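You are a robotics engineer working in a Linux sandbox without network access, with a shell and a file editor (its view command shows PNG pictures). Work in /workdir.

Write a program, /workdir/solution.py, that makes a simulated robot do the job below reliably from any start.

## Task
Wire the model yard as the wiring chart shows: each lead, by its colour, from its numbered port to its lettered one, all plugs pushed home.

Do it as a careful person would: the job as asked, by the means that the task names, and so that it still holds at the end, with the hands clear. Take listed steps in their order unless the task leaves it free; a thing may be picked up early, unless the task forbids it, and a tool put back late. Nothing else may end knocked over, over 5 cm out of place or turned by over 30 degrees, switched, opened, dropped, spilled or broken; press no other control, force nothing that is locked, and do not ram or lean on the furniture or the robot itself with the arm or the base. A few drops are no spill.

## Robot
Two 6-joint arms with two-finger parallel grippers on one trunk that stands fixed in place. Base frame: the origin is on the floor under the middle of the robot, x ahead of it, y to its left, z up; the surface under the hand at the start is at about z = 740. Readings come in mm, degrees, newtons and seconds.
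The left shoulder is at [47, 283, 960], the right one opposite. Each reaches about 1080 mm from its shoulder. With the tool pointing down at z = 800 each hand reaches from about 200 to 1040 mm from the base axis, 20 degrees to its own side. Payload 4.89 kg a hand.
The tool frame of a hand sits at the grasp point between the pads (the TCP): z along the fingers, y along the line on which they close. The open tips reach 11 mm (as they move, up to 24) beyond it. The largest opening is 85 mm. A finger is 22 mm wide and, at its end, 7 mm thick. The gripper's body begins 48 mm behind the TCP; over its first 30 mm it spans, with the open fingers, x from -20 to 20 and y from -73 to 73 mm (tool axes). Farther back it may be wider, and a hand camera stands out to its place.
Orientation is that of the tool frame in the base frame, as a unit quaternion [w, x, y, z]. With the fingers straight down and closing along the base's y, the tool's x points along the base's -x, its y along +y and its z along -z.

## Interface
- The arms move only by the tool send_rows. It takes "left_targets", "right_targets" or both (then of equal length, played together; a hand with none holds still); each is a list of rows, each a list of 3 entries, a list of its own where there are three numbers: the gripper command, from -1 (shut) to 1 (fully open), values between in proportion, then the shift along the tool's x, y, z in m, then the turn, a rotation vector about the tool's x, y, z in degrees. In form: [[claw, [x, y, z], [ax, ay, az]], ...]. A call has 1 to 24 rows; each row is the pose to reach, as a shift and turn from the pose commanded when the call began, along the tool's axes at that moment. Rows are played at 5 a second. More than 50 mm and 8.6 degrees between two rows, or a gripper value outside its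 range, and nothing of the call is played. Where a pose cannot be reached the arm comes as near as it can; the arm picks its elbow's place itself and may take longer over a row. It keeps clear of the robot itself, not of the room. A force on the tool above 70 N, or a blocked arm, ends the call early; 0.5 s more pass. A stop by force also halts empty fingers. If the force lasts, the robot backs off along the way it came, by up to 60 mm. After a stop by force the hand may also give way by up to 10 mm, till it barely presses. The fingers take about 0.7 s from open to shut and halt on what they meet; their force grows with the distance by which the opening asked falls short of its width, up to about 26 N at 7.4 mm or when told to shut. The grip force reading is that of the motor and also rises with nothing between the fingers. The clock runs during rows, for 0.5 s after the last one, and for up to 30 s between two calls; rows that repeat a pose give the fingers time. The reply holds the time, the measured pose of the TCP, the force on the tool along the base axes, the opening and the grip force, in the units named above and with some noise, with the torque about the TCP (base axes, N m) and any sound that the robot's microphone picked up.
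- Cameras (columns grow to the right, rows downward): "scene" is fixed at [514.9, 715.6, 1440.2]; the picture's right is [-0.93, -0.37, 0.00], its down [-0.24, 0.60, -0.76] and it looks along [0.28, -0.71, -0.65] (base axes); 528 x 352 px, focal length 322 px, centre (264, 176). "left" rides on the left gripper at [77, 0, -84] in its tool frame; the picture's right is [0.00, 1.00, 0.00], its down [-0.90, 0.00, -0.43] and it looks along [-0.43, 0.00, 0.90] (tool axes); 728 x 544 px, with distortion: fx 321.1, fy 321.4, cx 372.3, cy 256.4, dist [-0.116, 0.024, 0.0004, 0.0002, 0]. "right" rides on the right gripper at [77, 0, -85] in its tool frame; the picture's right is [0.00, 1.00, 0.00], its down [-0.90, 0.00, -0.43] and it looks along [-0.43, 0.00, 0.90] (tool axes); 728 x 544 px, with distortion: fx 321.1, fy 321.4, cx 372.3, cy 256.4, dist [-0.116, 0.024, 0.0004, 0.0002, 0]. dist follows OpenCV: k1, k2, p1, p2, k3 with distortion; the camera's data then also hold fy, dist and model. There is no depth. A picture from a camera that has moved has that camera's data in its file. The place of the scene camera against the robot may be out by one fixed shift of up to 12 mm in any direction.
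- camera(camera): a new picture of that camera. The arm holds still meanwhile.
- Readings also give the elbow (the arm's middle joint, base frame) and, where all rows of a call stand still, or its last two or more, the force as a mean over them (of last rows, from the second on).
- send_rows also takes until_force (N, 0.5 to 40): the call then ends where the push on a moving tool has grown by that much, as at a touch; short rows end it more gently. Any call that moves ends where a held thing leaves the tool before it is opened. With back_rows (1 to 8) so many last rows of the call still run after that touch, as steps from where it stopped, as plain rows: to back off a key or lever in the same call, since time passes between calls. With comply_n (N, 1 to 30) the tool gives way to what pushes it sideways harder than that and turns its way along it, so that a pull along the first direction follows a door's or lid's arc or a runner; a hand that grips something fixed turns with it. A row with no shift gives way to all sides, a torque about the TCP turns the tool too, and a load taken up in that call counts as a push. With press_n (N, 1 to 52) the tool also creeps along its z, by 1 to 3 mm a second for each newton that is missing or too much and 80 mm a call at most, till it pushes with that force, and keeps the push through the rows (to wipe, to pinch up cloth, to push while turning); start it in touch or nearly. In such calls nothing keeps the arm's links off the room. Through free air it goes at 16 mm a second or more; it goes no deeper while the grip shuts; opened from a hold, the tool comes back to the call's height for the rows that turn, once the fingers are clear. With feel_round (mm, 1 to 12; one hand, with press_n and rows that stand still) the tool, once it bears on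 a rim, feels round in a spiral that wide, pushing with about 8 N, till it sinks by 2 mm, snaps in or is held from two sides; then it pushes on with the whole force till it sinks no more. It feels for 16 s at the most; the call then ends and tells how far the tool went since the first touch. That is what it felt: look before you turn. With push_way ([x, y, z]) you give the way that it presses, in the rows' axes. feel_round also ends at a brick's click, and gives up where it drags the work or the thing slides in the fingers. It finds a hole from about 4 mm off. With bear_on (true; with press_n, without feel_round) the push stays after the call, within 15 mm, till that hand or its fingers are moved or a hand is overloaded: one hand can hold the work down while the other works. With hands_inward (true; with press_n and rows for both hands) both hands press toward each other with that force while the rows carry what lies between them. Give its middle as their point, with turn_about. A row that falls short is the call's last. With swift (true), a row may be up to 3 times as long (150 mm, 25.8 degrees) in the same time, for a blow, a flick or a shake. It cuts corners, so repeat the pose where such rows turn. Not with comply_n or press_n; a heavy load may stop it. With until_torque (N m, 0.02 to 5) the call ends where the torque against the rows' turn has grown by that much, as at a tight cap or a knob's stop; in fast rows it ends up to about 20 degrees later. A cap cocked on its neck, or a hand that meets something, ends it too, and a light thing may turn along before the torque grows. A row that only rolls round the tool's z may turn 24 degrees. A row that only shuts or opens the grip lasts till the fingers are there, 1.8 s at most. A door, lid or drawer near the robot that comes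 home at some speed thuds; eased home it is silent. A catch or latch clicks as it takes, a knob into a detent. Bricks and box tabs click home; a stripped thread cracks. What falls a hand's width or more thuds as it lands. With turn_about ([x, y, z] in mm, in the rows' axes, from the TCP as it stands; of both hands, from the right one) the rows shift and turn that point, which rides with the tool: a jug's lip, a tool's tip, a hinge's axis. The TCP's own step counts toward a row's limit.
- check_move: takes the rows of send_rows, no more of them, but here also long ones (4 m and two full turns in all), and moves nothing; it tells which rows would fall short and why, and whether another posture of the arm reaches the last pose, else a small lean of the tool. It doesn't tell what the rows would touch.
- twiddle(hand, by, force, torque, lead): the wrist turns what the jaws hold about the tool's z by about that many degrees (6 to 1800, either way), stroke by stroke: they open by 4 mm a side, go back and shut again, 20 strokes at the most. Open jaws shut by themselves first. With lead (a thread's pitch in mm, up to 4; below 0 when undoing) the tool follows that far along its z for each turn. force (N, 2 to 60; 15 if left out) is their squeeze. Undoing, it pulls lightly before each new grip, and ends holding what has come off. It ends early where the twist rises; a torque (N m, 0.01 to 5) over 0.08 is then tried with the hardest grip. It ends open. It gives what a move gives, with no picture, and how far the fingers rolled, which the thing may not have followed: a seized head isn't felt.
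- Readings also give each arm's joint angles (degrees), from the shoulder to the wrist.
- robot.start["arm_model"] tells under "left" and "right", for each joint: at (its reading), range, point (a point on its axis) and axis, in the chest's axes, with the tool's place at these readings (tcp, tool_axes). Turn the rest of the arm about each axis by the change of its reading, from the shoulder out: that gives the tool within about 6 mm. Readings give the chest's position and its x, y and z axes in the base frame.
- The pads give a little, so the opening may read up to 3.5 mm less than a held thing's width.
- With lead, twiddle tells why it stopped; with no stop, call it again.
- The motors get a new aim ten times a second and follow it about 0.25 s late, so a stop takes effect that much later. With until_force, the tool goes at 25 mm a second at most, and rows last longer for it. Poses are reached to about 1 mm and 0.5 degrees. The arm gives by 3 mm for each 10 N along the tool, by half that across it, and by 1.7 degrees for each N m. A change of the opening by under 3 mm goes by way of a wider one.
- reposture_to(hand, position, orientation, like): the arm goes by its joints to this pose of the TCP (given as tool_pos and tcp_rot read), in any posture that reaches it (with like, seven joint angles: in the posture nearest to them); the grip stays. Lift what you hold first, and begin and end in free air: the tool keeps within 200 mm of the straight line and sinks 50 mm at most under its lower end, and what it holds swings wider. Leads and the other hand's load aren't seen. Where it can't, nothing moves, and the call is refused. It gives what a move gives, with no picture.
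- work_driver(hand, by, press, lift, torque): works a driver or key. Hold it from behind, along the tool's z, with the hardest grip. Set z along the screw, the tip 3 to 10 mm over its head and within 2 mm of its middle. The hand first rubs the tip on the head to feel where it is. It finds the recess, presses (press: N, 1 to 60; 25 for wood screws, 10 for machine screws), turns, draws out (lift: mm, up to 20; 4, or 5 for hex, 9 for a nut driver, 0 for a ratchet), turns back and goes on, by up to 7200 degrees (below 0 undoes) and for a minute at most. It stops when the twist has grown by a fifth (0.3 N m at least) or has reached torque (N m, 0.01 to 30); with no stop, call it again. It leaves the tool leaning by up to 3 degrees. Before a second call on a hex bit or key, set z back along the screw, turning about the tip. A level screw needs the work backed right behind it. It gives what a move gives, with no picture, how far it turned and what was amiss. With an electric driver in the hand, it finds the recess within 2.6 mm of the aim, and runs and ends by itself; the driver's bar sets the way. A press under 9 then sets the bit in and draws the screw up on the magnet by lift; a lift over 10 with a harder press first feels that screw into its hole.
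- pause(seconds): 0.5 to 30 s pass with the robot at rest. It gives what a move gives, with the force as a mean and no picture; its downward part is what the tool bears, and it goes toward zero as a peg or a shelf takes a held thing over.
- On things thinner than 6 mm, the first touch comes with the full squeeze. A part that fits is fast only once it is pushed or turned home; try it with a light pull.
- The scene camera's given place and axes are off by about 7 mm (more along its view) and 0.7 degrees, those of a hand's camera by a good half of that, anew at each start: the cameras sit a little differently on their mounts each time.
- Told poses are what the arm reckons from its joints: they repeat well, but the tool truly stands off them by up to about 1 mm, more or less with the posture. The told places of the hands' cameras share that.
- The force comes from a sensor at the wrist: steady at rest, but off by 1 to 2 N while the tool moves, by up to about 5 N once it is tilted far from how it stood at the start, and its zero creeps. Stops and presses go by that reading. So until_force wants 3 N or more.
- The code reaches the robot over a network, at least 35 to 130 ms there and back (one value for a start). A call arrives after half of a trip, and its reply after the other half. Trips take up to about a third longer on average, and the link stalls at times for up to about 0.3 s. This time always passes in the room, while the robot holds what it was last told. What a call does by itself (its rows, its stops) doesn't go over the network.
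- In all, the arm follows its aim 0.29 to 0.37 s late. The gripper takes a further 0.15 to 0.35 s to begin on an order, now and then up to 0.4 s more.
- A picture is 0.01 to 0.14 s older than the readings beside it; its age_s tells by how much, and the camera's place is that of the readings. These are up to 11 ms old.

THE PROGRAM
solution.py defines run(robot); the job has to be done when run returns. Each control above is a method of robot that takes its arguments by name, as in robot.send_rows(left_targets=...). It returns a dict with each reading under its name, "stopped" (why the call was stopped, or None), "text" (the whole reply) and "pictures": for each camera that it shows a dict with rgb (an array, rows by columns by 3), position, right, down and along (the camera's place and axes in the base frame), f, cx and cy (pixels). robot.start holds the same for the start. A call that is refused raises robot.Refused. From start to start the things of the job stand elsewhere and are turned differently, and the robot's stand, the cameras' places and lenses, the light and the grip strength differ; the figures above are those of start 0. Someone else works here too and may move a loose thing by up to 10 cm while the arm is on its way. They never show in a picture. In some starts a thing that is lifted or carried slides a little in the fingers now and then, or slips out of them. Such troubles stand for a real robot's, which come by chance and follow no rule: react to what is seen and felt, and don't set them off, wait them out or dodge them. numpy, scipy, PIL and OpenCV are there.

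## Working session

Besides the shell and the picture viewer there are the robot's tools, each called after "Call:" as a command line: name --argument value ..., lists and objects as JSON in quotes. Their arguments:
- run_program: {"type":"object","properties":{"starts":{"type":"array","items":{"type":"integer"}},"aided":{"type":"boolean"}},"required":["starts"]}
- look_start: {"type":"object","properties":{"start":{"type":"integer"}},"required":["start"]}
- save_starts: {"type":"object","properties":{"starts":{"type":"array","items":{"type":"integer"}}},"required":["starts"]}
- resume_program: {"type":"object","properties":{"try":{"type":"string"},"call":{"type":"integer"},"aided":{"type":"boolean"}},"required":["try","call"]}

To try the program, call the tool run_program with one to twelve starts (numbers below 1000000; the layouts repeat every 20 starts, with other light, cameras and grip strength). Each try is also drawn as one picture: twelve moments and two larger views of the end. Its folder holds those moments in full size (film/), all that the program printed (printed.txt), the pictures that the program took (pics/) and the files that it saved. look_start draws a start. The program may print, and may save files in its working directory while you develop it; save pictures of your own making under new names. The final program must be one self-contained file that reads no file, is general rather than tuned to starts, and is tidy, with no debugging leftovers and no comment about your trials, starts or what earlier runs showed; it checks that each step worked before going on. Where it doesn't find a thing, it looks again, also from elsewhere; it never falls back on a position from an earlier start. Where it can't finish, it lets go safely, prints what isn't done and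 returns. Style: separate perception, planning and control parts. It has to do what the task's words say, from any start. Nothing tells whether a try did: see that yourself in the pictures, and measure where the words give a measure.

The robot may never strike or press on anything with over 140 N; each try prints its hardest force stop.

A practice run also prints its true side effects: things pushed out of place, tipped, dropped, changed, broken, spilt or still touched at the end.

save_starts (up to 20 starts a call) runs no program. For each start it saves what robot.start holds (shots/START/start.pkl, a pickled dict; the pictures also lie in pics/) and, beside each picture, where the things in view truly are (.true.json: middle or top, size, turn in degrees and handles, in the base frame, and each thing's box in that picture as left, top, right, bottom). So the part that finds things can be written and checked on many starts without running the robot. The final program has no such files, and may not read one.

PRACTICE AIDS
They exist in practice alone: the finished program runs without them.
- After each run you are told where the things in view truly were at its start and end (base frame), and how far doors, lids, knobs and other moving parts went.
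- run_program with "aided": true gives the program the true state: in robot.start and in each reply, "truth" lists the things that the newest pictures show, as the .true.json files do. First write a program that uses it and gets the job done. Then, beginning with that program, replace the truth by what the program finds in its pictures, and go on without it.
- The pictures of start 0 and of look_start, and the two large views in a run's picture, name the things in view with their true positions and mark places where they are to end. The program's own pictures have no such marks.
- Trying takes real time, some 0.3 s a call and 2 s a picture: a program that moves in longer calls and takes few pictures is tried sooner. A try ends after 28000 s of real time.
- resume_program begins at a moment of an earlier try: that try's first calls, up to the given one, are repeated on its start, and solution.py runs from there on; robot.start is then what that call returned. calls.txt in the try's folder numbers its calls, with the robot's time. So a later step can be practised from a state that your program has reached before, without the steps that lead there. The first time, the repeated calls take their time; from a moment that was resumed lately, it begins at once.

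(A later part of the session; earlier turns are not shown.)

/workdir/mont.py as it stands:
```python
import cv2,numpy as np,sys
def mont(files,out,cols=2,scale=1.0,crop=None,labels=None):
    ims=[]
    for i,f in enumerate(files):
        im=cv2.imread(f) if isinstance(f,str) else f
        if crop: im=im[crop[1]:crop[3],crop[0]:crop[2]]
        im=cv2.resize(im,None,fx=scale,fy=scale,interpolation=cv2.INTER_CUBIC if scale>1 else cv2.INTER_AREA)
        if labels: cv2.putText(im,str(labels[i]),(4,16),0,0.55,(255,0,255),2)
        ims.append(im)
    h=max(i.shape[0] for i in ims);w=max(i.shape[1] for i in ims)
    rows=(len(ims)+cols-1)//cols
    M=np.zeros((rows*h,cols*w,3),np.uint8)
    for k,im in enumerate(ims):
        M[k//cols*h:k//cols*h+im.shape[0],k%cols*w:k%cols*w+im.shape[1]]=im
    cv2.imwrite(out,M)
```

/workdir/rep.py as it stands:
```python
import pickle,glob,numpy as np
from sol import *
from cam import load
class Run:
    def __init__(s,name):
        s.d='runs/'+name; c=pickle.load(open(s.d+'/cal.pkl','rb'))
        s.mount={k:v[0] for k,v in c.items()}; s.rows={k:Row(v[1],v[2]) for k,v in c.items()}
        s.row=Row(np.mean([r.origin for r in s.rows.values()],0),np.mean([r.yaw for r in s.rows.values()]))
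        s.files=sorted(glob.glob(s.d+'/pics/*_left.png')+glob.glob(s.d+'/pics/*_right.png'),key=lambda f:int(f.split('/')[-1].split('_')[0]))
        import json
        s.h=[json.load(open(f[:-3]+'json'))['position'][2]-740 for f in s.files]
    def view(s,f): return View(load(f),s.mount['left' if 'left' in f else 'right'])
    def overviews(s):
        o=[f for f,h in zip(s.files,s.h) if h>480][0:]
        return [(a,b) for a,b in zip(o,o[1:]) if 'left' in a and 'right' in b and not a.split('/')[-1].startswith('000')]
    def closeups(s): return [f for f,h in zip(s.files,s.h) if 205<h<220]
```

Call:
run_program --starts '[3000,3001,3002,3003,3004,3005,3006,3007,3008,3009,3010,3011]' --aided true

```text
start 3000: the program ran to its end; ended at 91 s after 54 calls; force stops 0; side effects: none; picture: runs/026_start3000/film.png
truly, at the start (base frame, mm): red lead middle [543.0, -116.0, 743.0]; red plug middle [662.0, -69.0, 747.0], turned -81.0 degrees; red plug middle [671.0, -123.0, 747.0], turned -81.0 degrees; blue lead middle [563.0, 377.0, 743.0]; blue plug middle [691.0, 380.0, 747.0], turned -101.0 degrees; blue plug middle [681.0, 327.0, 747.0], turned -101.0 degrees; yellow lead middle [587.0, -269.0, 744.0]; yellow plug middle [709.0, -310.0, 747.0], turned -121.0 degrees; yellow plug middle [681.0, -356.0, 747.0], turned -121.0 degrees; green lead middle [622.0, 173.0, 743.0]; green plug middle [747.0, 147.0, 747.0], turned -114.0 degrees; green plug middle [725.0, 97.0, 747.0], turned -114.0 degrees; white lead middle [576.0, -280.0, 744.0]; white plug middle [679.0, -200.0, 747.0], turned -69.0 degrees; white plug middle [699.0, -253.0, 747.0], turned -67.0 degrees; purple lead middle [626.0, 282.0, 743.0]
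truly, at the end (base frame, mm): red lead middle [543.0, -116.0, 743.0]; red plug middle [662.0, -69.0, 747.0], turned -81.0 degrees; red plug middle [671.0, -123.0, 747.0], turned -81.0 degrees; blue lead middle [563.0, 377.0, 743.0]; blue plug middle [691.0, 380.0, 747.0], turned -101.0 degrees; blue plug middle [681.0, 327.0, 747.0], turned -101.0 degrees; yellow lead middle [587.0, -269.0, 744.0]; yellow plug middle [709.0, -310.0, 747.0], turned -121.0 degrees; yellow plug middle [681.0, -356.0, 747.0], turned -121.0 degrees; green lead middle [622.0, 173.0, 743.0]; green plug middle [747.0, 147.0, 747.0], turned -114.0 degrees; green plug middle [725.0, 97.0, 747.0], turned -114.0 degrees; white lead middle [576.0, -280.0, 744.0]; white plug middle [679.0, -200.0, 747.0], turned -69.0 degrees; white plug middle [699.0, -253.0, 747.0], turned -67.0 degrees; purple lead middle [626.0, 282.0, 743.0]
chart True plugs 2222222 o+ g+ b+ p+ r+ y+ w+

start 3001: the program ran to its end; ended at 88 s after 49 calls; force stops 0; side effects: none; picture: runs/026_start3001/film.png
truly, at the start (base frame, mm): red lead middle [513.0, -148.0, 743.0]; red plug middle [620.0, -77.0, 747.0], turned -69.0 degrees; red plug middle [639.0, -128.0, 747.0], turned -72.0 degrees; blue lead middle [470.0, 246.0, 743.0]; blue plug middle [596.0, 271.0, 747.0], turned -91.0 degrees; blue plug middle [595.0, 217.0, 747.0], turned -91.0 degrees; yellow lead middle [543.0, -308.0, 743.0]; yellow plug middle [667.0, -275.0, 747.0], turned -87.0 degrees; yellow plug middle [670.0, -329.0, 747.0], turned -87.0 degrees; green lead middle [477.0, -6.0, 743.0]; green plug middle [590.0, 55.0, 747.0], turned -74.0 degrees; green plug middle [605.0, 3.0, 747.0], turned -74.0 degrees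; white lead middle [482.0, -206.0, 744.0]; white plug middle [598.0, -177.0, 747.0], turned -90.0 degrees; white plug middle [616.0, -227.0, 747.0], turned -90.0 degrees; purple lead middle [569.0, 245.0, 747.0]
truly, at the end (base frame, mm): red lead middle [513.0, -148.0, 743.0]; red plug middle [620.0, -77.0, 747.0], turned -69.0 degrees; red plug middle [639.0, -128.0, 747.0], turned -72.0 degrees; blue lead middle [470.0, 246.0, 743.0]; blue plug middle [596.0, 271.0, 747.0], turned -91.0 degrees; blue plug middle [595.0, 217.0, 747.0], turned -91.0 degrees; yellow lead middle [543.0, -308.0, 743.0]; yellow plug middle [667.0, -275.0, 747.0], turned -87.0 degrees; yellow plug middle [670.0, -329.0, 747.0], turned -87.0 degrees; green lead middle [477.0, -6.0, 743.0]; green plug middle [590.0, 55.0, 747.0], turned -74.0 degrees; green plug middle [605.0, 3.0, 747.0], turned -74.0 degrees; white lead middle [482.0, -206.0, 744.0]; white plug middle [598.0, -177.0, 747.0], turned -90.0 degrees; white plug middle [616.0, -227.0, 747.0], turned -90.0 degrees; purple lead middle [569.0, 245.0, 747.0]
chart True plugs 2222222 o+ p+ r+ y+ w+

start 3002: the program ran to its end; ended at 94 s after 54 calls; force stops 0; side effects: none; picture: runs/026_start3002/film.png
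truly, at the start (base frame, mm): red lead middle [670.0, -159.0, 744.0]; red plug middle [798.0, -170.0, 747.0], turned -106.0 degrees; red plug middle [782.0, -222.0, 747.0], turned -108.0 degrees; blue lead middle [655.0, 170.0, 743.0]; blue plug middle [760.0, 243.0, 747.0], turned -67.0 degrees; blue plug middle [781.0, 194.0, 747.0], turned -67.0 degrees; yellow lead middle [761.0, -417.0, 743.0]; yellow plug middle [886.0, -446.0, 747.0], turned -116.0 degrees; yellow plug middle [863.0, -495.0, 747.0], turned -116.0 degrees; green lead middle [666.0, 62.0, 743.0]; green plug middle [792.0, 46.0, 747.0], turned -120.0 degrees; green plug middle [776.0, -7.0, 747.0], turned -110.0 degrees; white lead middle [728.0, -260.0, 743.0]; white plug middle [858.0, -236.0, 747.0], turned -104.0 degrees; white plug middle [845.0, -289.0, 747.0], turned -104.0 degrees; purple lead middle [743.0, 80.0, 743.0]
truly, at the end (base frame, mm): red lead middle [670.0, -159.0, 744.0]; red plug middle [798.0, -170.0, 747.0], turned -106.0 degrees; red plug middle [782.0, -222.0, 747.0], turned -108.0 degrees; blue lead middle [655.0, 170.0, 743.0]; blue plug middle [760.0, 243.0, 747.0], turned -67.0 degrees; blue plug middle [781.0, 194.0, 747.0], turned -67.0 degrees; yellow lead middle [761.0, -417.0, 743.0]; yellow plug middle [886.0, -446.0, 747.0], turned -116.0 degrees; yellow plug middle [863.0, -495.0, 747.0], turned -116.0 degrees; green lead middle [666.0, 62.0, 743.0]; green plug middle [792.0, 46.0, 747.0], turned -120.0 degrees; green plug middle [776.0, -7.0, 747.0], turned -110.0 degrees; white lead middle [728.0, -260.0, 743.0]; white plug middle [858.0, -236.0, 747.0], turned -104.0 degrees; white plug middle [845.0, -289.0, 747.0], turned -104.0 degrees; purple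 lead middle [743.0, 80.0, 743.0]
chart True plugs 2222222 o+ g+ b+ p+ r+ y+ w+

start 3003: the program ran to its end; ended at 93 s after 53 calls; force stops 0; side effects: none; picture: runs/026_start3003/film.png
truly, at the start (base frame, mm): red lead middle [672.0, -148.0, 743.0]; red plug middle [799.0, -130.0, 747.0], turned -94.0 degrees; red plug middle [795.0, -184.0, 747.0], turned -94.0 degrees; blue lead middle [652.0, 245.0, 743.0]; blue plug middle [789.0, 278.0, 747.0], turned -77.0 degrees; blue plug middle [758.0, 228.0, 747.0], turned -73.0 degrees; yellow lead middle [805.0, -352.0, 743.0]; yellow plug middle [929.0, -396.0, 747.0], turned -129.0 degrees; yellow plug middle [895.0, -439.0, 747.0], turned -129.0 degrees; green lead middle [640.0, 28.0, 743.0]; green plug middle [757.0, 80.0, 747.0], turned -78.0 degrees; green plug middle [768.0, 27.0, 747.0], turned -78.0 degrees; white lead middle [643.0, -271.0, 743.0]; white plug middle [765.0, -233.0, 747.0], turned -85.0 degrees; white plug middle [770.0, -286.0, 747.0], turned -85.0 degrees; purple lead middle [641.0, 145.0, 743.0]
truly, at the end (base frame, mm): red lead middle [672.0, -148.0, 743.0]; red plug middle [799.0, -130.0, 747.0], turned -94.0 degrees; red plug middle [795.0, -184.0, 747.0], turned -94.0 degrees; blue lead middle [652.0, 245.0, 743.0]; blue plug middle [789.0, 278.0, 747.0], turned -77.0 degrees; blue plug middle [758.0, 228.0, 747.0], turned -73.0 degrees; yellow lead middle [805.0, -352.0, 743.0]; yellow plug middle [929.0, -396.0, 747.0], turned -129.0 degrees; yellow plug middle [895.0, -439.0, 747.0], turned -129.0 degrees; green lead middle [640.0, 28.0, 743.0]; green plug middle [757.0, 80.0, 747.0], turned -78.0 degrees; green plug middle [768.0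, 27.0, 747.0], turned -78.0 degrees; white lead middle [643.0, -271.0, 743.0]; white plug middle [765.0, -233.0, 747.0], turned -85.0 degrees; white plug middle [770.0, -286.0, 747.0], turned -85.0 degrees; purple lead middle [641.0, 145.0, 743.0]
chart True plugs 2222222 o+ g+ b+ p+ r+ y+ w+

start 3004: the program ran to its end; ended at 91 s after 53 calls; force stops 0; side effects: none; picture: runs/026_start3004/film.png
truly, at the start (base frame, mm): red lead middle [645.0, -151.0, 743.0]; red plug middle [772.0, -133.0, 747.0], turned -94.0 degrees; red plug middle [769.0, -186.0, 747.0], turned -94.0 degrees; blue lead middle [617.0, 234.0, 743.0]; blue plug middle [710.0, 320.0, 747.0], turned -57.0 degrees; blue plug middle [739.0, 276.0, 747.0], turned -57.0 degrees; yellow lead middle [672.0, -410.0, 743.0]; yellow plug middle [798.0, -383.0, 747.0], turned -90.0 degrees; yellow plug middle [798.0, -437.0, 747.0], turned -90.0 degrees; green lead middle [647.0, 121.0, 745.0]; green plug middle [773.0, 96.0, 747.0], turned -114.0 degrees; green plug middle [751.0, 47.0, 747.0], turned -113.0 degrees; white lead middle [586.0, -293.0, 743.0]; white plug middle [698.0, -229.0, 747.0], turned -72.0 degrees; white plug middle [714.0, -281.0, 747.0], turned -72.0 degrees; purple lead middle [614.0, 129.0, 743.0]
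truly, at the end (base frame, mm): red lead middle [645.0, -151.0, 743.0]; red plug middle [772.0, -133.0, 747.0], turned -94.0 degrees; red plug middle [769.0, -186.0, 747.0], turned -94.0 degrees; blue lead middle [617.0, 234.0, 743.0]; blue plug middle [710.0, 320.0, 747.0], turned -57.0 degrees; blue plug middle [739.0, 276.0, 747.0], turned -57.0 degrees; yellow lead middle [672.0, -410.0, 743.0]; yellow plug middle [798.0, -383.0, 747.0], turned -90.0 degrees; yellow plug middle [798.0, -437.0, 747.0], turned -90.0 degrees; green lead middle [647.0, 121.0, 745.0]; green plug middle [773.0, 96.0, 747.0], turned -114.0 degrees; green plug middle [751.0, 47.0, 747.0], turned -113.0 degrees; white lead middle [586.0, -293.0, 743.0]; white plug middle [698.0, -229.0, 747.0], turned -72.0 degrees; white plug middle [714.0, -281.0, 747.0], turned -72.0 degrees; purple lead middle [614.0, 129.0, 743.0]
chart True plugs 2222222 g+ b+ p+ r+ o+ y+ w+

start 3005: the program ran to its end; ended at 93 s after 54 calls; force stops 0; side effects: none; picture: runs/026_start3005/film.png
truly, at the start (base frame, mm): red lead middle [672.0, -67.0, 743.0]; red plug middle [795.0, -72.0, 747.0], turned -100.0 degrees; red plug middle [791.0, -125.0, 747.0], turned -110.0 degrees; blue lead middle [680.0, 415.0, 748.0]; blue plug middle [805.0, 396.0, 747.0], turned -114.0 degrees; blue plug middle [784.0, 347.0, 747.0], turned -114.0 degrees; yellow lead middle [549.0, -308.0, 743.0]; yellow plug middle [673.0, -278.0, 747.0], turned -88.0 degrees; yellow plug middle [675.0, -332.0, 747.0], turned -88.0 degrees; green lead middle [607.0, 54.0, 743.0]; green plug middle [720.0, 119.0, 747.0], turned -70.0 degrees; green plug middle [731.0, 72.0, 747.0], turned -70.0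 degrees; white lead middle [646.0, -156.0, 743.0]; white plug middle [766.0, -202.0, 747.0], turned -123.0 degrees; white plug middle [736.0, -247.0, 747.0], turned -123.0 degrees; purple lead middle [657.0, 267.0, 743.0]
truly, at the end (base frame, mm): red lead middle [672.0, -67.0, 743.0]; red plug middle [795.0, -72.0, 747.0], turned -100.0 degrees; red plug middle [791.0, -125.0, 747.0], turned -110.0 degrees; blue lead middle [680.0, 415.0, 748.0]; blue plug middle [805.0, 396.0, 747.0], turned -114.0 degrees; blue plug middle [784.0, 347.0, 747.0], turned -114.0 degrees; yellow lead middle [549.0, -308.0, 743.0]; yellow plug middle [673.0, -278.0, 747.0], turned -88.0 degrees; yellow plug middle [675.0, -332.0, 747.0], turned -88.0 degrees; green lead middle [607.0, 54.0, 743.0]; green plug middle [720.0, 119.0, 747.0], turned -70.0 degrees; green plug middle [731.0, 72.0, 747.0], turned -70.0 degrees; white lead middle [646.0, -156.0, 743.0]; white plug middle [766.0, -202.0, 747.0], turned -123.0 degrees; white plug middle [736.0, -247.0, 747.0], turned -123.0 degrees; purple lead middle [657.0, 267.0, 743.0]
chart True plugs 2222222 o+ g+ b+ p+ r+ y+ w+

start 3006: the program ran to its end; ended at 94 s after 54 calls; force stops 0; side effects: none; picture: runs/026_start3006/film.png
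truly, at the start (base frame, mm): red lead middle [596.0, -188.0, 743.0]; red plug middle [722.0, -171.0, 747.0], turned -94.0 degrees; red plug middle [718.0, -224.0, 747.0], turned -94.0 degrees; blue lead middle [527.0, 135.0, 743.0]; blue plug middle [650.0, 171.0, 747.0], turned -86.0 degrees; blue plug middle [654.0, 117.0, 747.0], turned -86.0 degrees; yellow lead middle [684.0, -386.0, 743.0]; yellow plug middle [810.0, -413.0, 747.0], turned -114.0 degrees; yellow plug middle [787.0, -463.0, 747.0], turned -114.0 degrees; green lead middle [563.0, -10.0, 743.0]; green plug middle [688.0, 21.0, 747.0], turned -88.0 degrees; green plug middle [690.0, -33.0, 747.0], turned -88.0 degrees; white lead middle [500.0, -228.0, 743.0]; white plug middle [627.0, -210.0, 747.0], turned -94.0 degrees; white plug middle [623.0, -264.0, 747.0], turned -94.0 degrees; purple lead middle [605.0, 74.0, 746.0]
truly, at the end (base frame, mm): red lead middle [596.0, -188.0, 743.0]; red plug middle [722.0, -171.0, 747.0], turned -94.0 degrees; red plug middle [718.0, -224.0, 747.0], turned -94.0 degrees; blue lead middle [527.0, 135.0, 743.0]; blue plug middle [650.0, 171.0, 747.0], turned -86.0 degrees; blue plug middle [654.0, 117.0, 747.0], turned -86.0 degrees; yellow lead middle [684.0, -386.0, 743.0]; yellow plug middle [810.0, -413.0, 747.0], turned -114.0 degrees; yellow plug middle [787.0, -463.0, 747.0], turned -114.0 degrees; green lead middle [563.0, -10.0, 743.0]; green plug middle [688.0, 21.0, 747.0], turned -88.0 degrees; green plug middle [690.0, -33.0, 747.0], turned -88.0 degrees; white lead middle [500.0, -228.0, 743.0]; white plug middle [627.0, -210.0, 747.0], turned -94.0 degrees; white plug middle [623.0, -264.0, 747.0], turned -94.0 degrees; purple lead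 middle [605.0, 74.0, 746.0]
chart True plugs 2222122 o+ g+ b+ p+ r+ y+ w+

start 3007: the program ran to its end; ended at 88 s after 51 calls; force stops 0; side effects: none; picture: runs/026_start3007/film.png
truly, at the start (base frame, mm): red lead middle [469.0, 47.0, 743.0]; red plug middle [596.0, 35.0, 747.0], turned -95.0 degrees; red plug middle [584.0, 0.0, 747.0], turned -106.0 degrees; blue lead middle [479.0, 437.0, 743.0]; blue plug middle [605.0, 407.0, 747.0], turned -119.0 degrees; blue plug middle [579.0, 360.0, 747.0], turned -119.0 degrees; yellow lead middle [639.0, -247.0, 743.0]; yellow plug middle [760.0, -289.0, 747.0], turned -121.0 degrees; yellow plug middle [733.0, -335.0, 747.0], turned -121.0 degrees; green lead middle [566.0, 117.0, 743.0]; green plug middle [680.0, 179.0, 747.0], turned -73.0 degrees; green plug middle [694.0, 127.0, 747.0], turned -74.0 degrees; white lead middle [513.0, -183.0, 743.0]; white plug middle [624.0, -118.0, 747.0], turned -70.0 degrees; white plug middle [640.0, -169.0, 747.0], turned -70.0 degrees; purple lead middle [532.0, 272.0, 743.0]
truly, at the end (base frame, mm): red lead middle [469.0, 47.0, 743.0]; red plug middle [596.0, 35.0, 747.0], turned -95.0 degrees; red plug middle [584.0, 0.0, 747.0], turned -106.0 degrees; blue lead middle [479.0, 437.0, 743.0]; blue plug middle [605.0, 407.0, 747.0], turned -119.0 degrees; blue plug middle [579.0, 360.0, 747.0], turned -119.0 degrees; yellow lead middle [639.0, -247.0, 743.0]; yellow plug middle [760.0, -289.0, 747.0], turned -121.0 degrees; yellow plug middle [733.0, -335.0, 747.0], turned -121.0 degrees; green lead middle [566.0, 117.0, 743.0]; green plug middle [680.0, 179.0, 747.0], turned -73.0 degrees; green plug middle [694.0, 127.0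, 747.0], turned -74.0 degrees; white lead middle [513.0, -183.0, 743.0]; white plug middle [624.0, -118.0, 747.0], turned -70.0 degrees; white plug middle [640.0, -169.0, 747.0], turned -70.0 degrees; purple lead middle [532.0, 272.0, 743.0]
chart True plugs 2222222 g+ b+ p+ o+ y+ w+

start 3008: the program ran to its end; ended at 90 s after 53 calls; force stops 0; side effects: none; picture: runs/026_start3008/film.png
truly, at the start (base frame, mm): red lead middle [607.0, -30.0, 743.0]; red plug middle [727.0, -70.0, 747.0], turned -117.0 degrees; red plug middle [702.0, -118.0, 747.0], turned -117.0 degrees; blue lead middle [528.0, 253.0, 743.0]; blue plug middle [634.0, 322.0, 747.0], turned -71.0 degrees; blue plug middle [656.0, 273.0, 747.0], turned -76.0 degrees; yellow lead middle [502.0, -270.0, 743.0]; yellow plug middle [629.0, -291.0, 747.0], turned -111.0 degrees; yellow plug middle [610.0, -341.0, 747.0], turned -111.0 degrees; green lead middle [611.0, 85.0, 743.0]; green plug middle [726.0, 142.0, 747.0], turned -76.0 degrees; green plug middle [740.0, 90.0, 747.0], turned -76.0 degrees; white lead middle [593.0, -203.0, 743.0]; white plug middle [720.0, -187.0, 747.0], turned -95.0 degrees; white plug middle [716.0, -241.0, 747.0], turned -95.0 degrees; purple lead middle [595.0, 236.0, 743.0]
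truly, at the end (base frame, mm): red lead middle [607.0, -30.0, 743.0]; red plug middle [727.0, -70.0, 747.0], turned -117.0 degrees; red plug middle [702.0, -118.0, 747.0], turned -117.0 degrees; blue lead middle [528.0, 253.0, 743.0]; blue plug middle [634.0, 322.0, 747.0], turned -71.0 degrees; blue plug middle [656.0, 273.0, 747.0], turned -76.0 degrees; yellow lead middle [502.0, -270.0, 743.0]; yellow plug middle [629.0, -291.0, 747.0], turned -111.0 degrees; yellow plug middle [610.0, -341.0, 747.0], turned -111.0 degrees; green lead middle [611.0, 85.0, 743.0]; green plug middle [726.0, 142.0, 747.0], turned -76.0 degrees; green plug middle [740.0, 90.0, 747.0], turned -76.0 degrees; white lead middle [593.0, -203.0, 743.0]; white plug middle [720.0, -187.0, 747.0], turned -95.0 degrees; white plug middle [716.0, -241.0, 747.0], turned -95.0 degrees; purple lead middle [595.0, 236.0, 743.0]
chart True plugs 2222222 o+ g+ b+ p+ r+ y+ w+

start 3009: the program ran to its end; ended at 91 s after 52 calls; force stops 0; side effects: none; picture: runs/026_start3009/film.png
truly, at the start (base frame, mm): red lead middle [654.0, -80.0, 743.0]; red plug middle [771.0, -133.0, 747.0], turned -125.0 degrees; red plug middle [739.0, -176.0, 747.0], turned -124.0 degrees; blue lead middle [682.0, 230.0, 743.0]; blue plug middle [766.0, 326.0, 747.0], turned -53.0 degrees; blue plug middle [799.0, 283.0, 747.0], turned -53.0 degrees; yellow lead middle [608.0, -409.0, 743.0]; yellow plug middle [727.0, -360.0, 747.0], turned -80.0 degrees; yellow plug middle [737.0, -413.0, 747.0], turned -80.0 degrees; green lead middle [575.0, -35.0, 743.0]; green plug middle [694.0, 15.0, 747.0], turned -79.0 degrees; green plug middle [703.0, -39.0, 747.0], turned -79.0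 degrees; white lead middle [623.0, -275.0, 743.0]; white plug middle [749.0, -248.0, 747.0], turned -90.0 degrees; white plug middle [749.0, -302.0, 747.0], turned -90.0 degrees; purple lead middle [602.0, 189.0, 743.0]
truly, at the end (base frame, mm): red lead middle [654.0, -80.0, 743.0]; red plug middle [771.0, -133.0, 747.0], turned -125.0 degrees; red plug middle [739.0, -176.0, 747.0], turned -124.0 degrees; blue lead middle [682.0, 230.0, 743.0]; blue plug middle [766.0, 326.0, 747.0], turned -53.0 degrees; blue plug middle [799.0, 283.0, 747.0], turned -53.0 degrees; yellow lead middle [608.0, -409.0, 743.0]; yellow plug middle [727.0, -360.0, 747.0], turned -80.0 degrees; yellow plug middle [737.0, -413.0, 747.0], turned -80.0 degrees; green lead middle [575.0, -35.0, 743.0]; green plug middle [694.0, 15.0, 747.0], turned -79.0 degrees; green plug middle [703.0, -39.0, 747.0], turned -79.0 degrees; white lead middle [623.0, -275.0, 743.0]; white plug middle [749.0, -248.0, 747.0], turned -90.0 degrees; white plug middle [749.0, -302.0, 747.0], turned -90.0 degrees; purple lead middle [602.0, 189.0, 743.0]
chart True plugs 2221222 g+ p+ r+ o+ y+ w+

start 3010: the program ran to its end; ended at 93 s after 53 calls; force stops 0; side effects: none; picture: runs/026_start3010/film.png
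truly, at the start (base frame, mm): red lead middle [492.0, -237.0, 744.0]; red plug middle [597.0, -189.0, 747.0], turned -89.0 degrees; red plug middle [631.0, -238.0, 747.0], turned -85.0 degrees; blue lead middle [443.0, 208.0, 743.0]; blue plug middle [565.0, 246.0, 747.0], turned -85.0 degrees; blue plug middle [570.0, 192.0, 747.0], turned -85.0 degrees; yellow lead middle [524.0, -452.0, 743.0]; yellow plug middle [631.0, -381.0, 747.0], turned -68.0 degrees; yellow plug middle [651.0, -431.0, 747.0], turned -68.0 degrees; green lead middle [493.0, 44.0, 743.0]; green plug middle [620.0, 25.0, 747.0], turned -111.0 degrees; green plug middle [601.0, -26.0, 747.0], turned -111.0 degrees; white lead middle [492.0, -273.0, 743.0]; white plug middle [620.0, -284.0, 747.0], turned -99.0 degrees; white plug middle [606.0, -331.0, 747.0], turned -106.0 degrees; purple lead middle [556.0, 140.0, 743.0]
truly, at the end (base frame, mm): red lead middle [492.0, -237.0, 744.0]; red plug middle [597.0, -189.0, 747.0], turned -89.0 degrees; red plug middle [631.0, -238.0, 747.0], turned -85.0 degrees; blue lead middle [443.0, 208.0, 743.0]; blue plug middle [565.0, 246.0, 747.0], turned -85.0 degrees; blue plug middle [570.0, 192.0, 747.0], turned -85.0 degrees; yellow lead middle [524.0, -452.0, 743.0]; yellow plug middle [631.0, -381.0, 747.0], turned -68.0 degrees; yellow plug middle [651.0, -431.0, 747.0], turned -68.0 degrees; green lead middle [493.0, 44.0, 743.0]; green plug middle [620.0, 25.0, 747.0], turned -111.0 degrees; green plug middle [601.0, -26.0, 747.0], turned -111.0 degrees; white lead middle [492.0, -273.0, 743.0]; white plug middle [620.0, -284.0, 747.0], turned -99.0 degrees; white plug middle [606.0, -331.0, 747.0], turned -106.0 degrees; purple lead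 middle [556.0, 140.0, 743.0]
chart True plugs 2222222 o+ g+ b+ p+ r+ y+ w+

start 3011: the program ran to its end; ended at 95 s after 53 calls; force stops 0; side effects: none; picture: runs/026_start3011/film.png
truly, at the start (base frame, mm): red lead middle [618.0, -110.0, 743.0]; red plug middle [742.0, -137.0, 747.0], turned -110.0 degrees; red plug middle [722.0, -185.0, 747.0], turned -116.0 degrees; blue lead middle [677.0, 318.0, 743.0]; blue plug middle [800.0, 354.0, 747.0], turned -86.0 degrees; blue plug middle [804.0, 300.0, 747.0], turned -86.0 degrees; yellow lead middle [680.0, -316.0, 743.0]; yellow plug middle [799.0, -366.0, 747.0], turned -125.0 degrees; yellow plug middle [767.0, -410.0, 747.0], turned -124.0 degrees; green lead middle [668.0, 83.0, 743.0]; green plug middle [797.0, 79.0, 747.0], turned -104.0 degrees; green plug middle [784.0, 27.0, 747.0], turned -104.0 degrees; white lead middle [617.0, -284.0, 744.0]; white plug middle [735.0, -241.0, 747.0], turned -86.0 degrees; white plug middle [748.0, -296.0, 747.0], turned -85.0 degrees; purple lead middle [629.0, 194.0, 743.0]
truly, at the end (base frame, mm): red lead middle [618.0, -110.0, 743.0]; red plug middle [742.0, -137.0, 747.0], turned -110.0 degrees; red plug middle [722.0, -185.0, 747.0], turned -116.0 degrees; blue lead middle [677.0, 318.0, 743.0]; blue plug middle [800.0, 354.0, 747.0], turned -86.0 degrees; blue plug middle [804.0, 300.0, 747.0], turned -86.0 degrees; yellow lead middle [680.0, -316.0, 743.0]; yellow plug middle [799.0, -366.0, 747.0], turned -125.0 degrees; yellow plug middle [767.0, -410.0, 747.0], turned -124.0 degrees; green lead middle [668.0, 83.0, 743.0]; green plug middle [797.0, 79.0, 747.0], turned -104.0 degrees; green plug middle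 [784.0, 27.0, 747.0], turned -104.0 degrees; white lead middle [617.0, -284.0, 744.0]; white plug middle [735.0, -241.0, 747.0], turned -86.0 degrees; white plug middle [748.0, -296.0, 747.0], turned -85.0 degrees; purple lead middle [629.0, 194.0, 743.0]
chart True plugs 2222222 o+ g+ b+ p+ r+ y+ w+
```

```bash
cd /workdir && cp sol.py solution.py && python lint.py solution.py && md5sum solution.py && grep -nE "open\(|truth|pickle|imwrite" solution.py
```

```text
attrs never read set()
undefined set()
3c934d0ca19d47dcd9b1d78e36b1dd70  solution.py
```

Call:
run_program --starts '[217,209,206,214,215,216,208,212,203,219]'

```text
start 217: the program ran to its end; ended at 1380 s after 671 calls; force stops 0; side effects: none; picture: runs/027_start217/film.png
truly, at the start (base frame, mm): red lead middle [526.0, -115.0, 743.0]; red plug middle [630.0, -57.0, 747.0], turned -87.0 degrees; red plug middle [661.0, -105.0, 747.0], turned -72.0 degrees; blue lead middle [610.0, 268.0, 745.0]; blue plug middle [710.0, 346.0, 747.0], turned -67.0 degrees; blue plug middle [736.0, 298.0, 747.0], turned -59.0 degrees; yellow lead middle [665.0, -395.0, 743.0]; yellow plug middle [774.0, -327.0, 747.0], turned -70.0 degrees; yellow plug middle [793.0, -378.0, 747.0], turned -70.0 degrees; green lead middle [539.0, 41.0, 744.0]; green plug middle [665.0, 63.0, 747.0], turned -92.0 degrees; green plug middle [664.0, 9.0, 747.0], turned -95.0 degrees; white lead middle [537.0, -170.0, 744.0]; white plug middle [664.0, -193.0, 747.0], turned -108.0 degrees; white plug middle [644.0, -242.0, 747.0], turned -115.0 degrees; purple lead middle [603.0, 254.0, 743.0]
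truly, at the end (base frame, mm): red lead middle [658.0, 178.0, 752.0]; red plug middle [776.0, 260.0, 774.0], turned -90.0 degrees; red plug middle [776.0, 108.0, 774.0], turned -90.0 degrees; blue lead middle [666.0, 189.0, 753.0]; blue plug middle [776.0, 300.0, 774.0], turned -90.0 degrees; blue plug middle [776.0, 72.0, 774.0], turned -90.0 degrees; yellow lead middle [656.0, 102.0, 756.0]; yellow plug middle [776.0, 180.0, 774.0], turned -90.0 degrees; yellow plug middle [776.0, 36.0, 774.0], turned -90.0 degrees; green lead middle [665.0, 105.0, 759.0]; green plug middle [776.0, 220.0, 774.0], turned -25.0 degrees; green plug middle [776.0, 0.0, 774.0], turned -155.0 degrees; white lead middle [661.0, -134.0, 751.0]; white plug middle [776.0, -36.0, 774.0], turned -90.0 degrees; white plug middle [776.0, -230.0, 774.0], turned -90.0 degrees; purple lead middle [658.0, -113.0, 757.0]
all leads are wired

start 209: the program ran to its end; ended at 1009 s after 509 calls; force stops 0; side effects: none; picture: runs/027_start209/film.png
truly, at the start (base frame, mm): red lead middle [654.0, -81.0, 743.0]; red plug middle [771.0, -133.0, 747.0], turned -125.0 degrees; red plug middle [739.0, -176.0, 747.0], turned -124.0 degrees; blue lead middle [682.0, 230.0, 743.0]; blue plug middle [766.0, 326.0, 747.0], turned -53.0 degrees; blue plug middle [799.0, 283.0, 747.0], turned -53.0 degrees; yellow lead middle [608.0, -409.0, 743.0]; yellow plug middle [727.0, -361.0, 747.0], turned -80.0 degrees; yellow plug middle [736.0, -414.0, 747.0], turned -80.0 degrees; green lead middle [575.0, -35.0, 743.0]; green plug middle [694.0, 14.0, 747.0], turned -79.0 degrees; green plug middle [703.0, -39.0, 747.0], turned -79.0 degrees; white lead middle [623.0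, -275.0, 743.0]; white plug middle [749.0, -249.0, 747.0], turned -90.0 degrees; white plug middle [748.0, -303.0, 747.0], turned -90.0 degrees; purple lead middle [602.0, 188.0, 743.0]
truly, at the end (base frame, mm): red lead middle [708.0, 144.0, 753.0]; red plug middle [826.0, 210.0, 774.0], turned -90.0 degrees; red plug middle [826.0, 58.0, 774.0], turned -90.0 degrees; blue lead middle [718.0, 140.0, 753.0]; blue plug middle [826.0, 250.0, 774.0], turned 84.0 degrees; blue plug middle [826.0, 22.0, 774.0], turned -90.0 degrees; yellow lead middle [707.0, 50.0, 753.0]; yellow plug middle [826.0, 130.0, 774.0], turned -90.0 degrees; yellow plug middle [826.0, -14.0, 774.0], turned -90.0 degrees; green lead middle [715.0, 57.0, 752.0]; green plug middle [826.0, 170.0, 774.0], turned -90.0 degrees; green plug middle [826.0, -50.0, 774.0], turned -90.0 degrees; white lead middle [711.0, -183.0, 752.0]; white plug middle [826.0, -86.0, 774.0], turned -90.0 degrees; white plug middle [826.0, -280.0, 774.0], turned -90.0 degrees; purple lead middle [706.0, -173.0, 753.0]
all leads are wired

start 206: the program ran to its end; ended at 953 s after 506 calls; force stops 0; side effects: none; picture: runs/027_start206/film.png
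truly, at the start (base frame, mm): red lead middle [596.0, -188.0, 743.0]; red plug middle [722.0, -171.0, 747.0], turned -94.0 degrees; red plug middle [718.0, -224.0, 747.0], turned -94.0 degrees; blue lead middle [527.0, 135.0, 743.0]; blue plug middle [650.0, 171.0, 747.0], turned -86.0 degrees; blue plug middle [654.0, 117.0, 747.0], turned -86.0 degrees; yellow lead middle [684.0, -386.0, 743.0]; yellow plug middle [810.0, -413.0, 747.0], turned -114.0 degrees; yellow plug middle [787.0, -463.0, 747.0], turned -114.0 degrees; green lead middle [563.0, -10.0, 743.0]; green plug middle [688.0, 21.0, 747.0], turned -88.0 degrees; green plug middle [690.0, -33.0, 747.0], turned -88.0 degrees; white lead middle [500.0, -228.0, 743.0]; white plug middle [627.0, -210.0, 747.0], turned -94.0 degrees; white plug middle [623.0, -264.0, 747.0], turned -94.0 degrees; purple lead middle [605.0, 74.0, 746.0]
truly, at the end (base frame, mm): red lead middle [657.0, 81.0, 755.0]; red plug middle [776.0, 160.0, 774.0], turned -90.0 degrees; red plug middle [776.0, 8.0, 774.0], turned -90.0 degrees; blue lead middle [666.0, 77.0, 752.0]; blue plug middle [776.0, 200.0, 774.0], turned -89.0 degrees; blue plug middle [776.0, -28.0, 774.0], turned -90.0 degrees; yellow lead middle [657.0, 2.0, 754.0]; yellow plug middle [776.0, 80.0, 774.0], turned -90.0 degrees; yellow plug middle [776.0, -64.0, 774.0], turned -91.0 degrees; green lead middle [691.0, 19.0, 757.0]; green plug middle [776.0, 120.0, 774.0], turned -90.0 degrees; green plug middle [776.0, -100.0, 774.0], turned -90.0 degrees; white lead middle [661.0, -236.0, 751.0]; white plug middle [776.0, -136.0, 773.0], turned -90.0 degrees; white plug middle [776.0, -330.0, 774.0], turned -90.0 degrees; purple lead middle [657.0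, -234.0, 757.0]
all leads are wired

start 214: the program ran to its end; ended at 1115 s after 562 calls; force stops 0; side effects: none; picture: runs/027_start214/film.png
truly, at the start (base frame, mm): red lead middle [573.0, -27.0, 743.0]; red plug middle [712.0, -6.0, 747.0], turned -95.0 degrees; red plug middle [683.0, -58.0, 747.0], turned -86.0 degrees; blue lead middle [647.0, 392.0, 743.0]; blue plug middle [765.0, 442.0, 747.0], turned -79.0 degrees; blue plug middle [776.0, 389.0, 747.0], turned -79.0 degrees; yellow lead middle [697.0, -263.0, 743.0]; yellow plug middle [825.0, -252.0, 747.0], turned -97.0 degrees; yellow plug middle [818.0, -305.0, 747.0], turned -97.0 degrees; green lead middle [642.0, 216.0, 743.0]; green plug middle [764.0, 179.0, 747.0], turned -116.0 degrees; green plug middle [740.0, 131.0, 747.0], turned -120.0 degrees; white lead middle [597.0, -104.0, 743.0]; white plug middle [722.0, -130.0, 747.0], turned -113.0 degrees; white plug middle [701.0, -179.0, 747.0], turned -114.0 degrees; purple lead middle [623.0, 309.0, 743.0]
truly, at the end (base frame, mm): red lead middle [709.0, 241.0, 751.0]; red plug middle [826.0, 310.0, 774.0], turned -90.0 degrees; red plug middle [826.0, 158.0, 774.0], turned -90.0 degrees; blue lead middle [715.0, 229.0, 759.0]; blue plug middle [826.0, 350.0, 774.0], turned -108.0 degrees; blue plug middle [826.0, 122.0, 774.0], turned -90.0 degrees; yellow lead middle [719.0, 192.0, 751.0]; yellow plug middle [826.0, 230.0, 774.0], turned -90.0 degrees; yellow plug middle [826.0, 86.0, 774.0], turned -90.0 degrees; green lead middle [715.0, 162.0, 752.0]; green plug middle [826.0, 270.0, 774.0], turned -90.0 degrees; green plug middle [826.0, 50.0, 774.0], turned -90.0 degrees; white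 lead middle [713.0, -80.0, 750.0]; white plug middle [826.0, 14.0, 774.0], turned -90.0 degrees; white plug middle [826.0, -180.0, 774.0], turned -90.0 degrees; purple lead middle [706.0, -71.0, 754.0]
all leads are wired

start 215: the program ran to its end; ended at 1074 s after 554 calls; force stops 0; side effects: none; picture: runs/027_start215/film.png
truly, at the start (base frame, mm): red lead middle [667.0, -110.0, 743.0]; red plug middle [779.0, -45.0, 747.0], turned -70.0 degrees; red plug middle [793.0, -97.0, 747.0], turned -74.0 degrees; blue lead middle [633.0, 334.0, 743.0]; blue plug middle [742.0, 401.0, 747.0], turned -71.0 degrees; blue plug middle [760.0, 350.0, 747.0], turned -71.0 degrees; yellow lead middle [799.0, -375.0, 743.0]; yellow plug middle [889.0, -282.0, 747.0], turned -56.0 degrees; yellow plug middle [919.0, -327.0, 747.0], turned -56.0 degrees; green lead middle [678.0, 177.0, 743.0]; green plug middle [805.0, 194.0, 747.0], turned -95.0 degrees; green plug middle [801.0, 140.0, 747.0], turned -95.0 degrees; white lead middle [630.0, -211.0, 743.0]; white plug middle [743.0, -161.0, 747.0], turned -75.0 degrees; white plug middle [760.0, -203.0, 747.0], turned -85.0 degrees; purple lead middle [692.0, 264.0, 743.0]
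truly, at the end (base frame, mm): red lead middle [757.0, 239.0, 754.0]; red plug middle [876.0, 310.0, 774.0], turned -90.0 degrees; red plug middle [876.0, 158.0, 774.0], turned -90.0 degrees; blue lead middle [766.0, 233.0, 752.0]; blue plug middle [876.0, 350.0, 774.0], turned -90.0 degrees; blue plug middle [876.0, 122.0, 774.0], turned -90.0 degrees; yellow lead middle [757.0, 149.0, 755.0]; yellow plug middle [876.0, 230.0, 774.0], turned -90.0 degrees; yellow plug middle [876.0, 86.0, 774.0], turned -89.0 degrees; green lead middle [765.0, 160.0, 751.0]; green plug middle [876.0, 270.0, 774.0], turned -89.0 degrees; green plug middle [876.0, 50.0, 774.0], turned -90.0 degrees; white lead middle [761.0, -86.0, 754.0]; white plug middle [876.0, 14.0, 774.0], turned -90.0 degrees; white plug middle [876.0, -180.0, 774.0], turned -90.0 degrees; purple lead middle [756.0, -71.0, 753.0]
all leads are wired

start 216: the program ran to its end; ended at 994 s after 508 calls; force stops 0; side effects: none; picture: runs/027_start216/film.png
truly, at the start (base frame, mm): red lead middle [496.0, -167.0, 743.0]; red plug middle [610.0, -105.0, 747.0], turned -78.0 degrees; red plug middle [621.0, -159.0, 747.0], turned -75.0 degrees; blue lead middle [533.0, 304.0, 743.0]; blue plug middle [657.0, 336.0, 747.0], turned -88.0 degrees; blue plug middle [659.0, 282.0, 747.0], turned -88.0 degrees; yellow lead middle [480.0, -344.0, 743.0]; yellow plug middle [582.0, -267.0, 747.0], turned -65.0 degrees; yellow plug middle [605.0, -316.0, 747.0], turned -65.0 degrees; green lead middle [575.0, 87.0, 743.0]; green plug middle [702.0, 69.0, 747.0], turned -110.0 degrees; green plug middle [684.0, 18.0, 747.0], turned -112.0 degrees; white lead middle [568.0, -245.0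, 743.0]; white plug middle [694.0, -205.0, 747.0], turned -92.0 degrees; white plug middle [691.0, -259.0, 747.0], turned -92.0 degrees; purple lead middle [510.0, 179.0, 743.0]
truly, at the end (base frame, mm): red lead middle [608.0, 139.0, 752.0]; red plug middle [726.0, 210.0, 774.0], turned -90.0 degrees; red plug middle [726.0, 58.0, 774.0], turned -90.0 degrees; blue lead middle [615.0, 131.0, 757.0]; blue plug middle [726.0, 250.0, 774.0], turned -115.0 degrees; blue plug middle [726.0, 22.0, 774.0], turned -90.0 degrees; yellow lead middle [606.0, 51.0, 756.0]; yellow plug middle [726.0, 130.0, 774.0], turned -90.0 degrees; yellow plug middle [726.0, -14.0, 774.0], turned -90.0 degrees; green lead middle [615.0, 58.0, 752.0]; green plug middle [726.0, 170.0, 774.0], turned -90.0 degrees; green plug middle [726.0, -50.0, 774.0], turned -90.0 degrees; white lead middle [612.0, -195.0, 752.0]; white plug middle [726.0, -86.0, 774.0], turned -90.0 degrees; white plug middle [726.0, -280.0, 774.0], turned -90.0 degrees; purple lead middle [606.0, -192.0, 755.0]
the yellow plug is hemmed in
the yellow plug is hemmed in
all leads are wired

start 208: the program ran to its end; ended at 1021 s after 522 calls; force stops 0; side effects: none; picture: runs/027_start208/film.png
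truly, at the start (base frame, mm): red lead middle [607.0, -30.0, 743.0]; red plug middle [727.0, -70.0, 747.0], turned -117.0 degrees; red plug middle [702.0, -118.0, 747.0], turned -117.0 degrees; blue lead middle [529.0, 253.0, 743.0]; blue plug middle [634.0, 321.0, 747.0], turned -71.0 degrees; blue plug middle [656.0, 273.0, 747.0], turned -76.0 degrees; yellow lead middle [502.0, -270.0, 743.0]; yellow plug middle [629.0, -291.0, 747.0], turned -111.0 degrees; yellow plug middle [609.0, -341.0, 747.0], turned -111.0 degrees; green lead middle [611.0, 85.0, 743.0]; green plug middle [726.0, 142.0, 747.0], turned -76.0 degrees; green plug middle [740.0, 90.0, 747.0], turned -76.0 degrees; white lead middle [593.0, -203.0, 743.0]; white plug middle [720.0, -188.0, 747.0], turned -95.0 degrees; white plug middle [715.0, -241.0, 747.0], turned -95.0 degrees; purple lead middle [595.0, 235.0, 743.0]
truly, at the end (base frame, mm): red lead middle [657.0, 187.0, 754.0]; red plug middle [776.0, 260.0, 774.0], turned -90.0 degrees; red plug middle [776.0, 108.0, 774.0], turned -90.0 degrees; blue lead middle [667.0, 183.0, 751.0]; blue plug middle [776.0, 300.0, 774.0], turned -90.0 degrees; blue plug middle [776.0, 72.0, 774.0], turned -90.0 degrees; yellow lead middle [666.0, 137.0, 772.0]; yellow plug middle [776.0, 180.0, 774.0], turned -90.0 degrees; yellow plug middle [776.0, 36.0, 774.0], turned 90.0 degrees; green lead middle [664.0, 108.0, 752.0]; green plug middle [776.0, 220.0, 774.0], turned -90.0 degrees; green plug middle [776.0, 0.0, 774.0], turned -90.0 degrees; white lead middle [662.0, -137.0, 751.0]; white plug middle [776.0, -36.0, 774.0], turned -90.0 degrees; white plug middle [776.0, -230.0, 774.0], turned -90.0 degrees; purple lead middle [655.0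, -123.0, 755.0]
all leads are wired

start 212: the program ran to its end; ended at 1072 s after 542 calls; force stops 0; side effects: none; picture: runs/027_start212/film.png
truly, at the start (base frame, mm): red lead middle [579.0, -28.0, 744.0]; red plug middle [706.0, -15.0, 747.0], turned -98.0 degrees; red plug middle [698.0, -68.0, 747.0], turned -98.0 degrees; blue lead middle [602.0, 402.0, 743.0]; blue plug middle [730.0, 393.0, 747.0], turned -106.0 degrees; blue plug middle [714.0, 341.0, 747.0], turned -106.0 degrees; yellow lead middle [599.0, -327.0, 743.0]; yellow plug middle [715.0, -273.0, 747.0], turned -77.0 degrees; yellow plug middle [727.0, -326.0, 747.0], turned -77.0 degrees; green lead middle [569.0, 122.0, 743.0]; green plug middle [686.0, 174.0, 747.0], turned -78.0 degrees; green plug middle [697.0, 121.0, 747.0], turned -78.0 degrees; white lead middle [499.0, -96.0, 743.0]; white plug middle [621.0, -56.0, 747.0], turned -84.0 degrees; white plug middle [627.0, -109.0, 747.0], turned -84.0 degrees; purple lead middle [545.0, 252.0, 743.0]
truly, at the end (base frame, mm): red lead middle [663.0, 207.0, 756.0]; red plug middle [776.0, 310.0, 774.0], turned -62.0 degrees; red plug middle [776.0, 158.0, 774.0], turned -90.0 degrees; blue lead middle [669.0, 224.0, 760.0]; blue plug middle [776.0, 350.0, 774.0], turned 90.0 degrees; blue plug middle [776.0, 122.0, 774.0], turned -90.0 degrees; yellow lead middle [662.0, 133.0, 769.0]; yellow plug middle [776.0, 230.0, 774.0], turned 90.0 degrees; yellow plug middle [776.0, 86.0, 774.0], turned -90.0 degrees; green lead middle [665.0, 163.0, 752.0]; green plug middle [776.0, 270.0, 774.0], turned -90.0 degrees; green plug middle [776.0, 50.0, 774.0], turned -90.0 degrees; white lead middle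 [662.0, -85.0, 751.0]; white plug middle [776.0, 14.0, 774.0], turned -90.0 degrees; white plug middle [776.0, -180.0, 774.0], turned -89.0 degrees; purple lead middle [655.0, -77.0, 755.0]
all leads are wired

start 203: the program ran to its end; ended at 932 s after 487 calls; force stops 0; side effects: none; picture: runs/027_start203/film.png
truly, at the start (base frame, mm): red lead middle [672.0, -149.0, 743.0]; red plug middle [799.0, -130.0, 747.0], turned -94.0 degrees; red plug middle [795.0, -184.0, 747.0], turned -94.0 degrees; blue lead middle [652.0, 245.0, 743.0]; blue plug middle [789.0, 278.0, 747.0], turned -77.0 degrees; blue plug middle [759.0, 228.0, 747.0], turned -73.0 degrees; yellow lead middle [805.0, -353.0, 743.0]; yellow plug middle [929.0, -397.0, 747.0], turned -129.0 degrees; yellow plug middle [895.0, -439.0, 747.0], turned -129.0 degrees; green lead middle [640.0, 28.0, 743.0]; green plug middle [757.0, 80.0, 747.0], turned -78.0 degrees; green plug middle [768.0, 27.0, 747.0], turned -78.0 degrees; white lead middle [642.0, -271.0, 743.0]; white plug middle [765.0, -233.0, 747.0], turned -85.0 degrees; white plug middle [770.0, -287.0, 747.0], turned -85.0 degrees; purple lead middle [641.0, 145.0, 743.0]
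truly, at the end (base frame, mm): red lead middle [762.0, 151.0, 768.0]; red plug middle [876.0, 210.0, 774.0], turned -90.0 degrees; red plug middle [876.0, 58.0, 774.0], turned 90.0 degrees; blue lead middle [766.0, 133.0, 753.0]; blue plug middle [876.0, 250.0, 774.0], turned -90.0 degrees; blue plug middle [876.0, 22.0, 774.0], turned -90.0 degrees; yellow lead middle [757.0, 44.0, 757.0]; yellow plug middle [876.0, 130.0, 774.0], turned -90.0 degrees; yellow plug middle [876.0, -14.0, 774.0], turned -90.0 degrees; green lead middle [765.0, 59.0, 751.0]; green plug middle [876.0, 170.0, 774.0], turned -90.0 degrees; green plug middle [876.0, -50.0, 774.0], turned -90.0 degrees; white lead middle [762.0, -183.0, 751.0]; white plug middle [876.0, -86.0, 774.0], turned -90.0 degrees; white plug middle [876.0, -280.0, 774.0], turned -90.0 degrees; purple lead middle [755.0, -187.0, 754.0]
all leads are wired

start 219: the program ran to its end; ended at 1005 s after 502 calls; force stops 0; side effects: none; picture: runs/027_start219/film.png
truly, at the start (base frame, mm): red lead middle [507.0, -53.0, 745.0]; red plug middle [636.0, -42.0, 747.0], turned -95.0 degrees; red plug middle [628.0, -95.0, 747.0], turned -97.0 degrees; blue lead middle [459.0, 424.0, 743.0]; blue plug middle [580.0, 383.0, 747.0], turned -121.0 degrees; blue plug middle [553.0, 336.0, 747.0], turned -121.0 degrees; yellow lead middle [554.0, -339.0, 743.0]; yellow plug middle [674.0, -293.0, 747.0], turned -81.0 degrees; yellow plug middle [683.0, -346.0, 747.0], turned -81.0 degrees; green lead middle [534.0, 129.0, 743.0]; green plug middle [653.0, 178.0, 747.0], turned -80.0 degrees; green plug middle [663.0, 125.0, 747.0], turned -80.0 degrees; white lead middle [579.0, -95.0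, 743.0]; white plug middle [706.0, -109.0, 747.0], turned -108.0 degrees; white plug middle [689.0, -160.0, 747.0], turned -108.0 degrees; purple lead middle [481.0, 206.0, 743.0]
truly, at the end (base frame, mm): red lead middle [607.0, 237.0, 753.0]; red plug middle [726.0, 310.0, 774.0], turned -90.0 degrees; red plug middle [726.0, 158.0, 774.0], turned -90.0 degrees; blue lead middle [616.0, 234.0, 751.0]; blue plug middle [726.0, 350.0, 774.0], turned -90.0 degrees; blue plug middle [726.0, 122.0, 774.0], turned -90.0 degrees; yellow lead middle [607.0, 166.0, 753.0]; yellow plug middle [726.0, 230.0, 774.0], turned -90.0 degrees; yellow plug middle [726.0, 86.0, 774.0], turned -90.0 degrees; green lead middle [615.0, 156.0, 752.0]; green plug middle [726.0, 270.0, 774.0], turned -90.0 degrees; green plug middle [726.0, 50.0, 774.0], turned -90.0 degrees; white lead middle [612.0, -80.0, 751.0]; white plug middle [726.0, 14.0, 774.0], turned -90.0 degrees; white plug middle [726.0, -180.0, 774.0], turned -90.0 degrees; purple lead middle [605.0, -90.0, 755.0]
all leads are wired
```

```bash
cd /workdir && cat ends.py; ls runs/027_start217 runs/027_start217/film; python ends.py 027
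```

```text
"""last close views of the right-hand ports, and how deep each final press went"""
import sys,glob,re
from mont import mont
from rep import *
ims=[];labs=[]
for d in sorted(sum((glob.glob(f'runs/{n}_start*') for n in sys.argv[1:]),[])):
    im=cv2.imread(d+'/film.png'); ims.append(im[730:860,930:1200]); labs.append(d[5:])
mont(ims,'v/a.png',4,1.5,labels=labs)
runs/027_start217:
calls.txt
film
film.png
pics
printed.txt
solution.py

runs/027_start217/film:
00_0s.png
01_49s.png
02_88s.png
03_141s.png
04_208s.png
05_339s.png
06_470s.png
07_695s.png
08_812s.png
09_1007s.png
10_1177s.png
11_1380s.png
```

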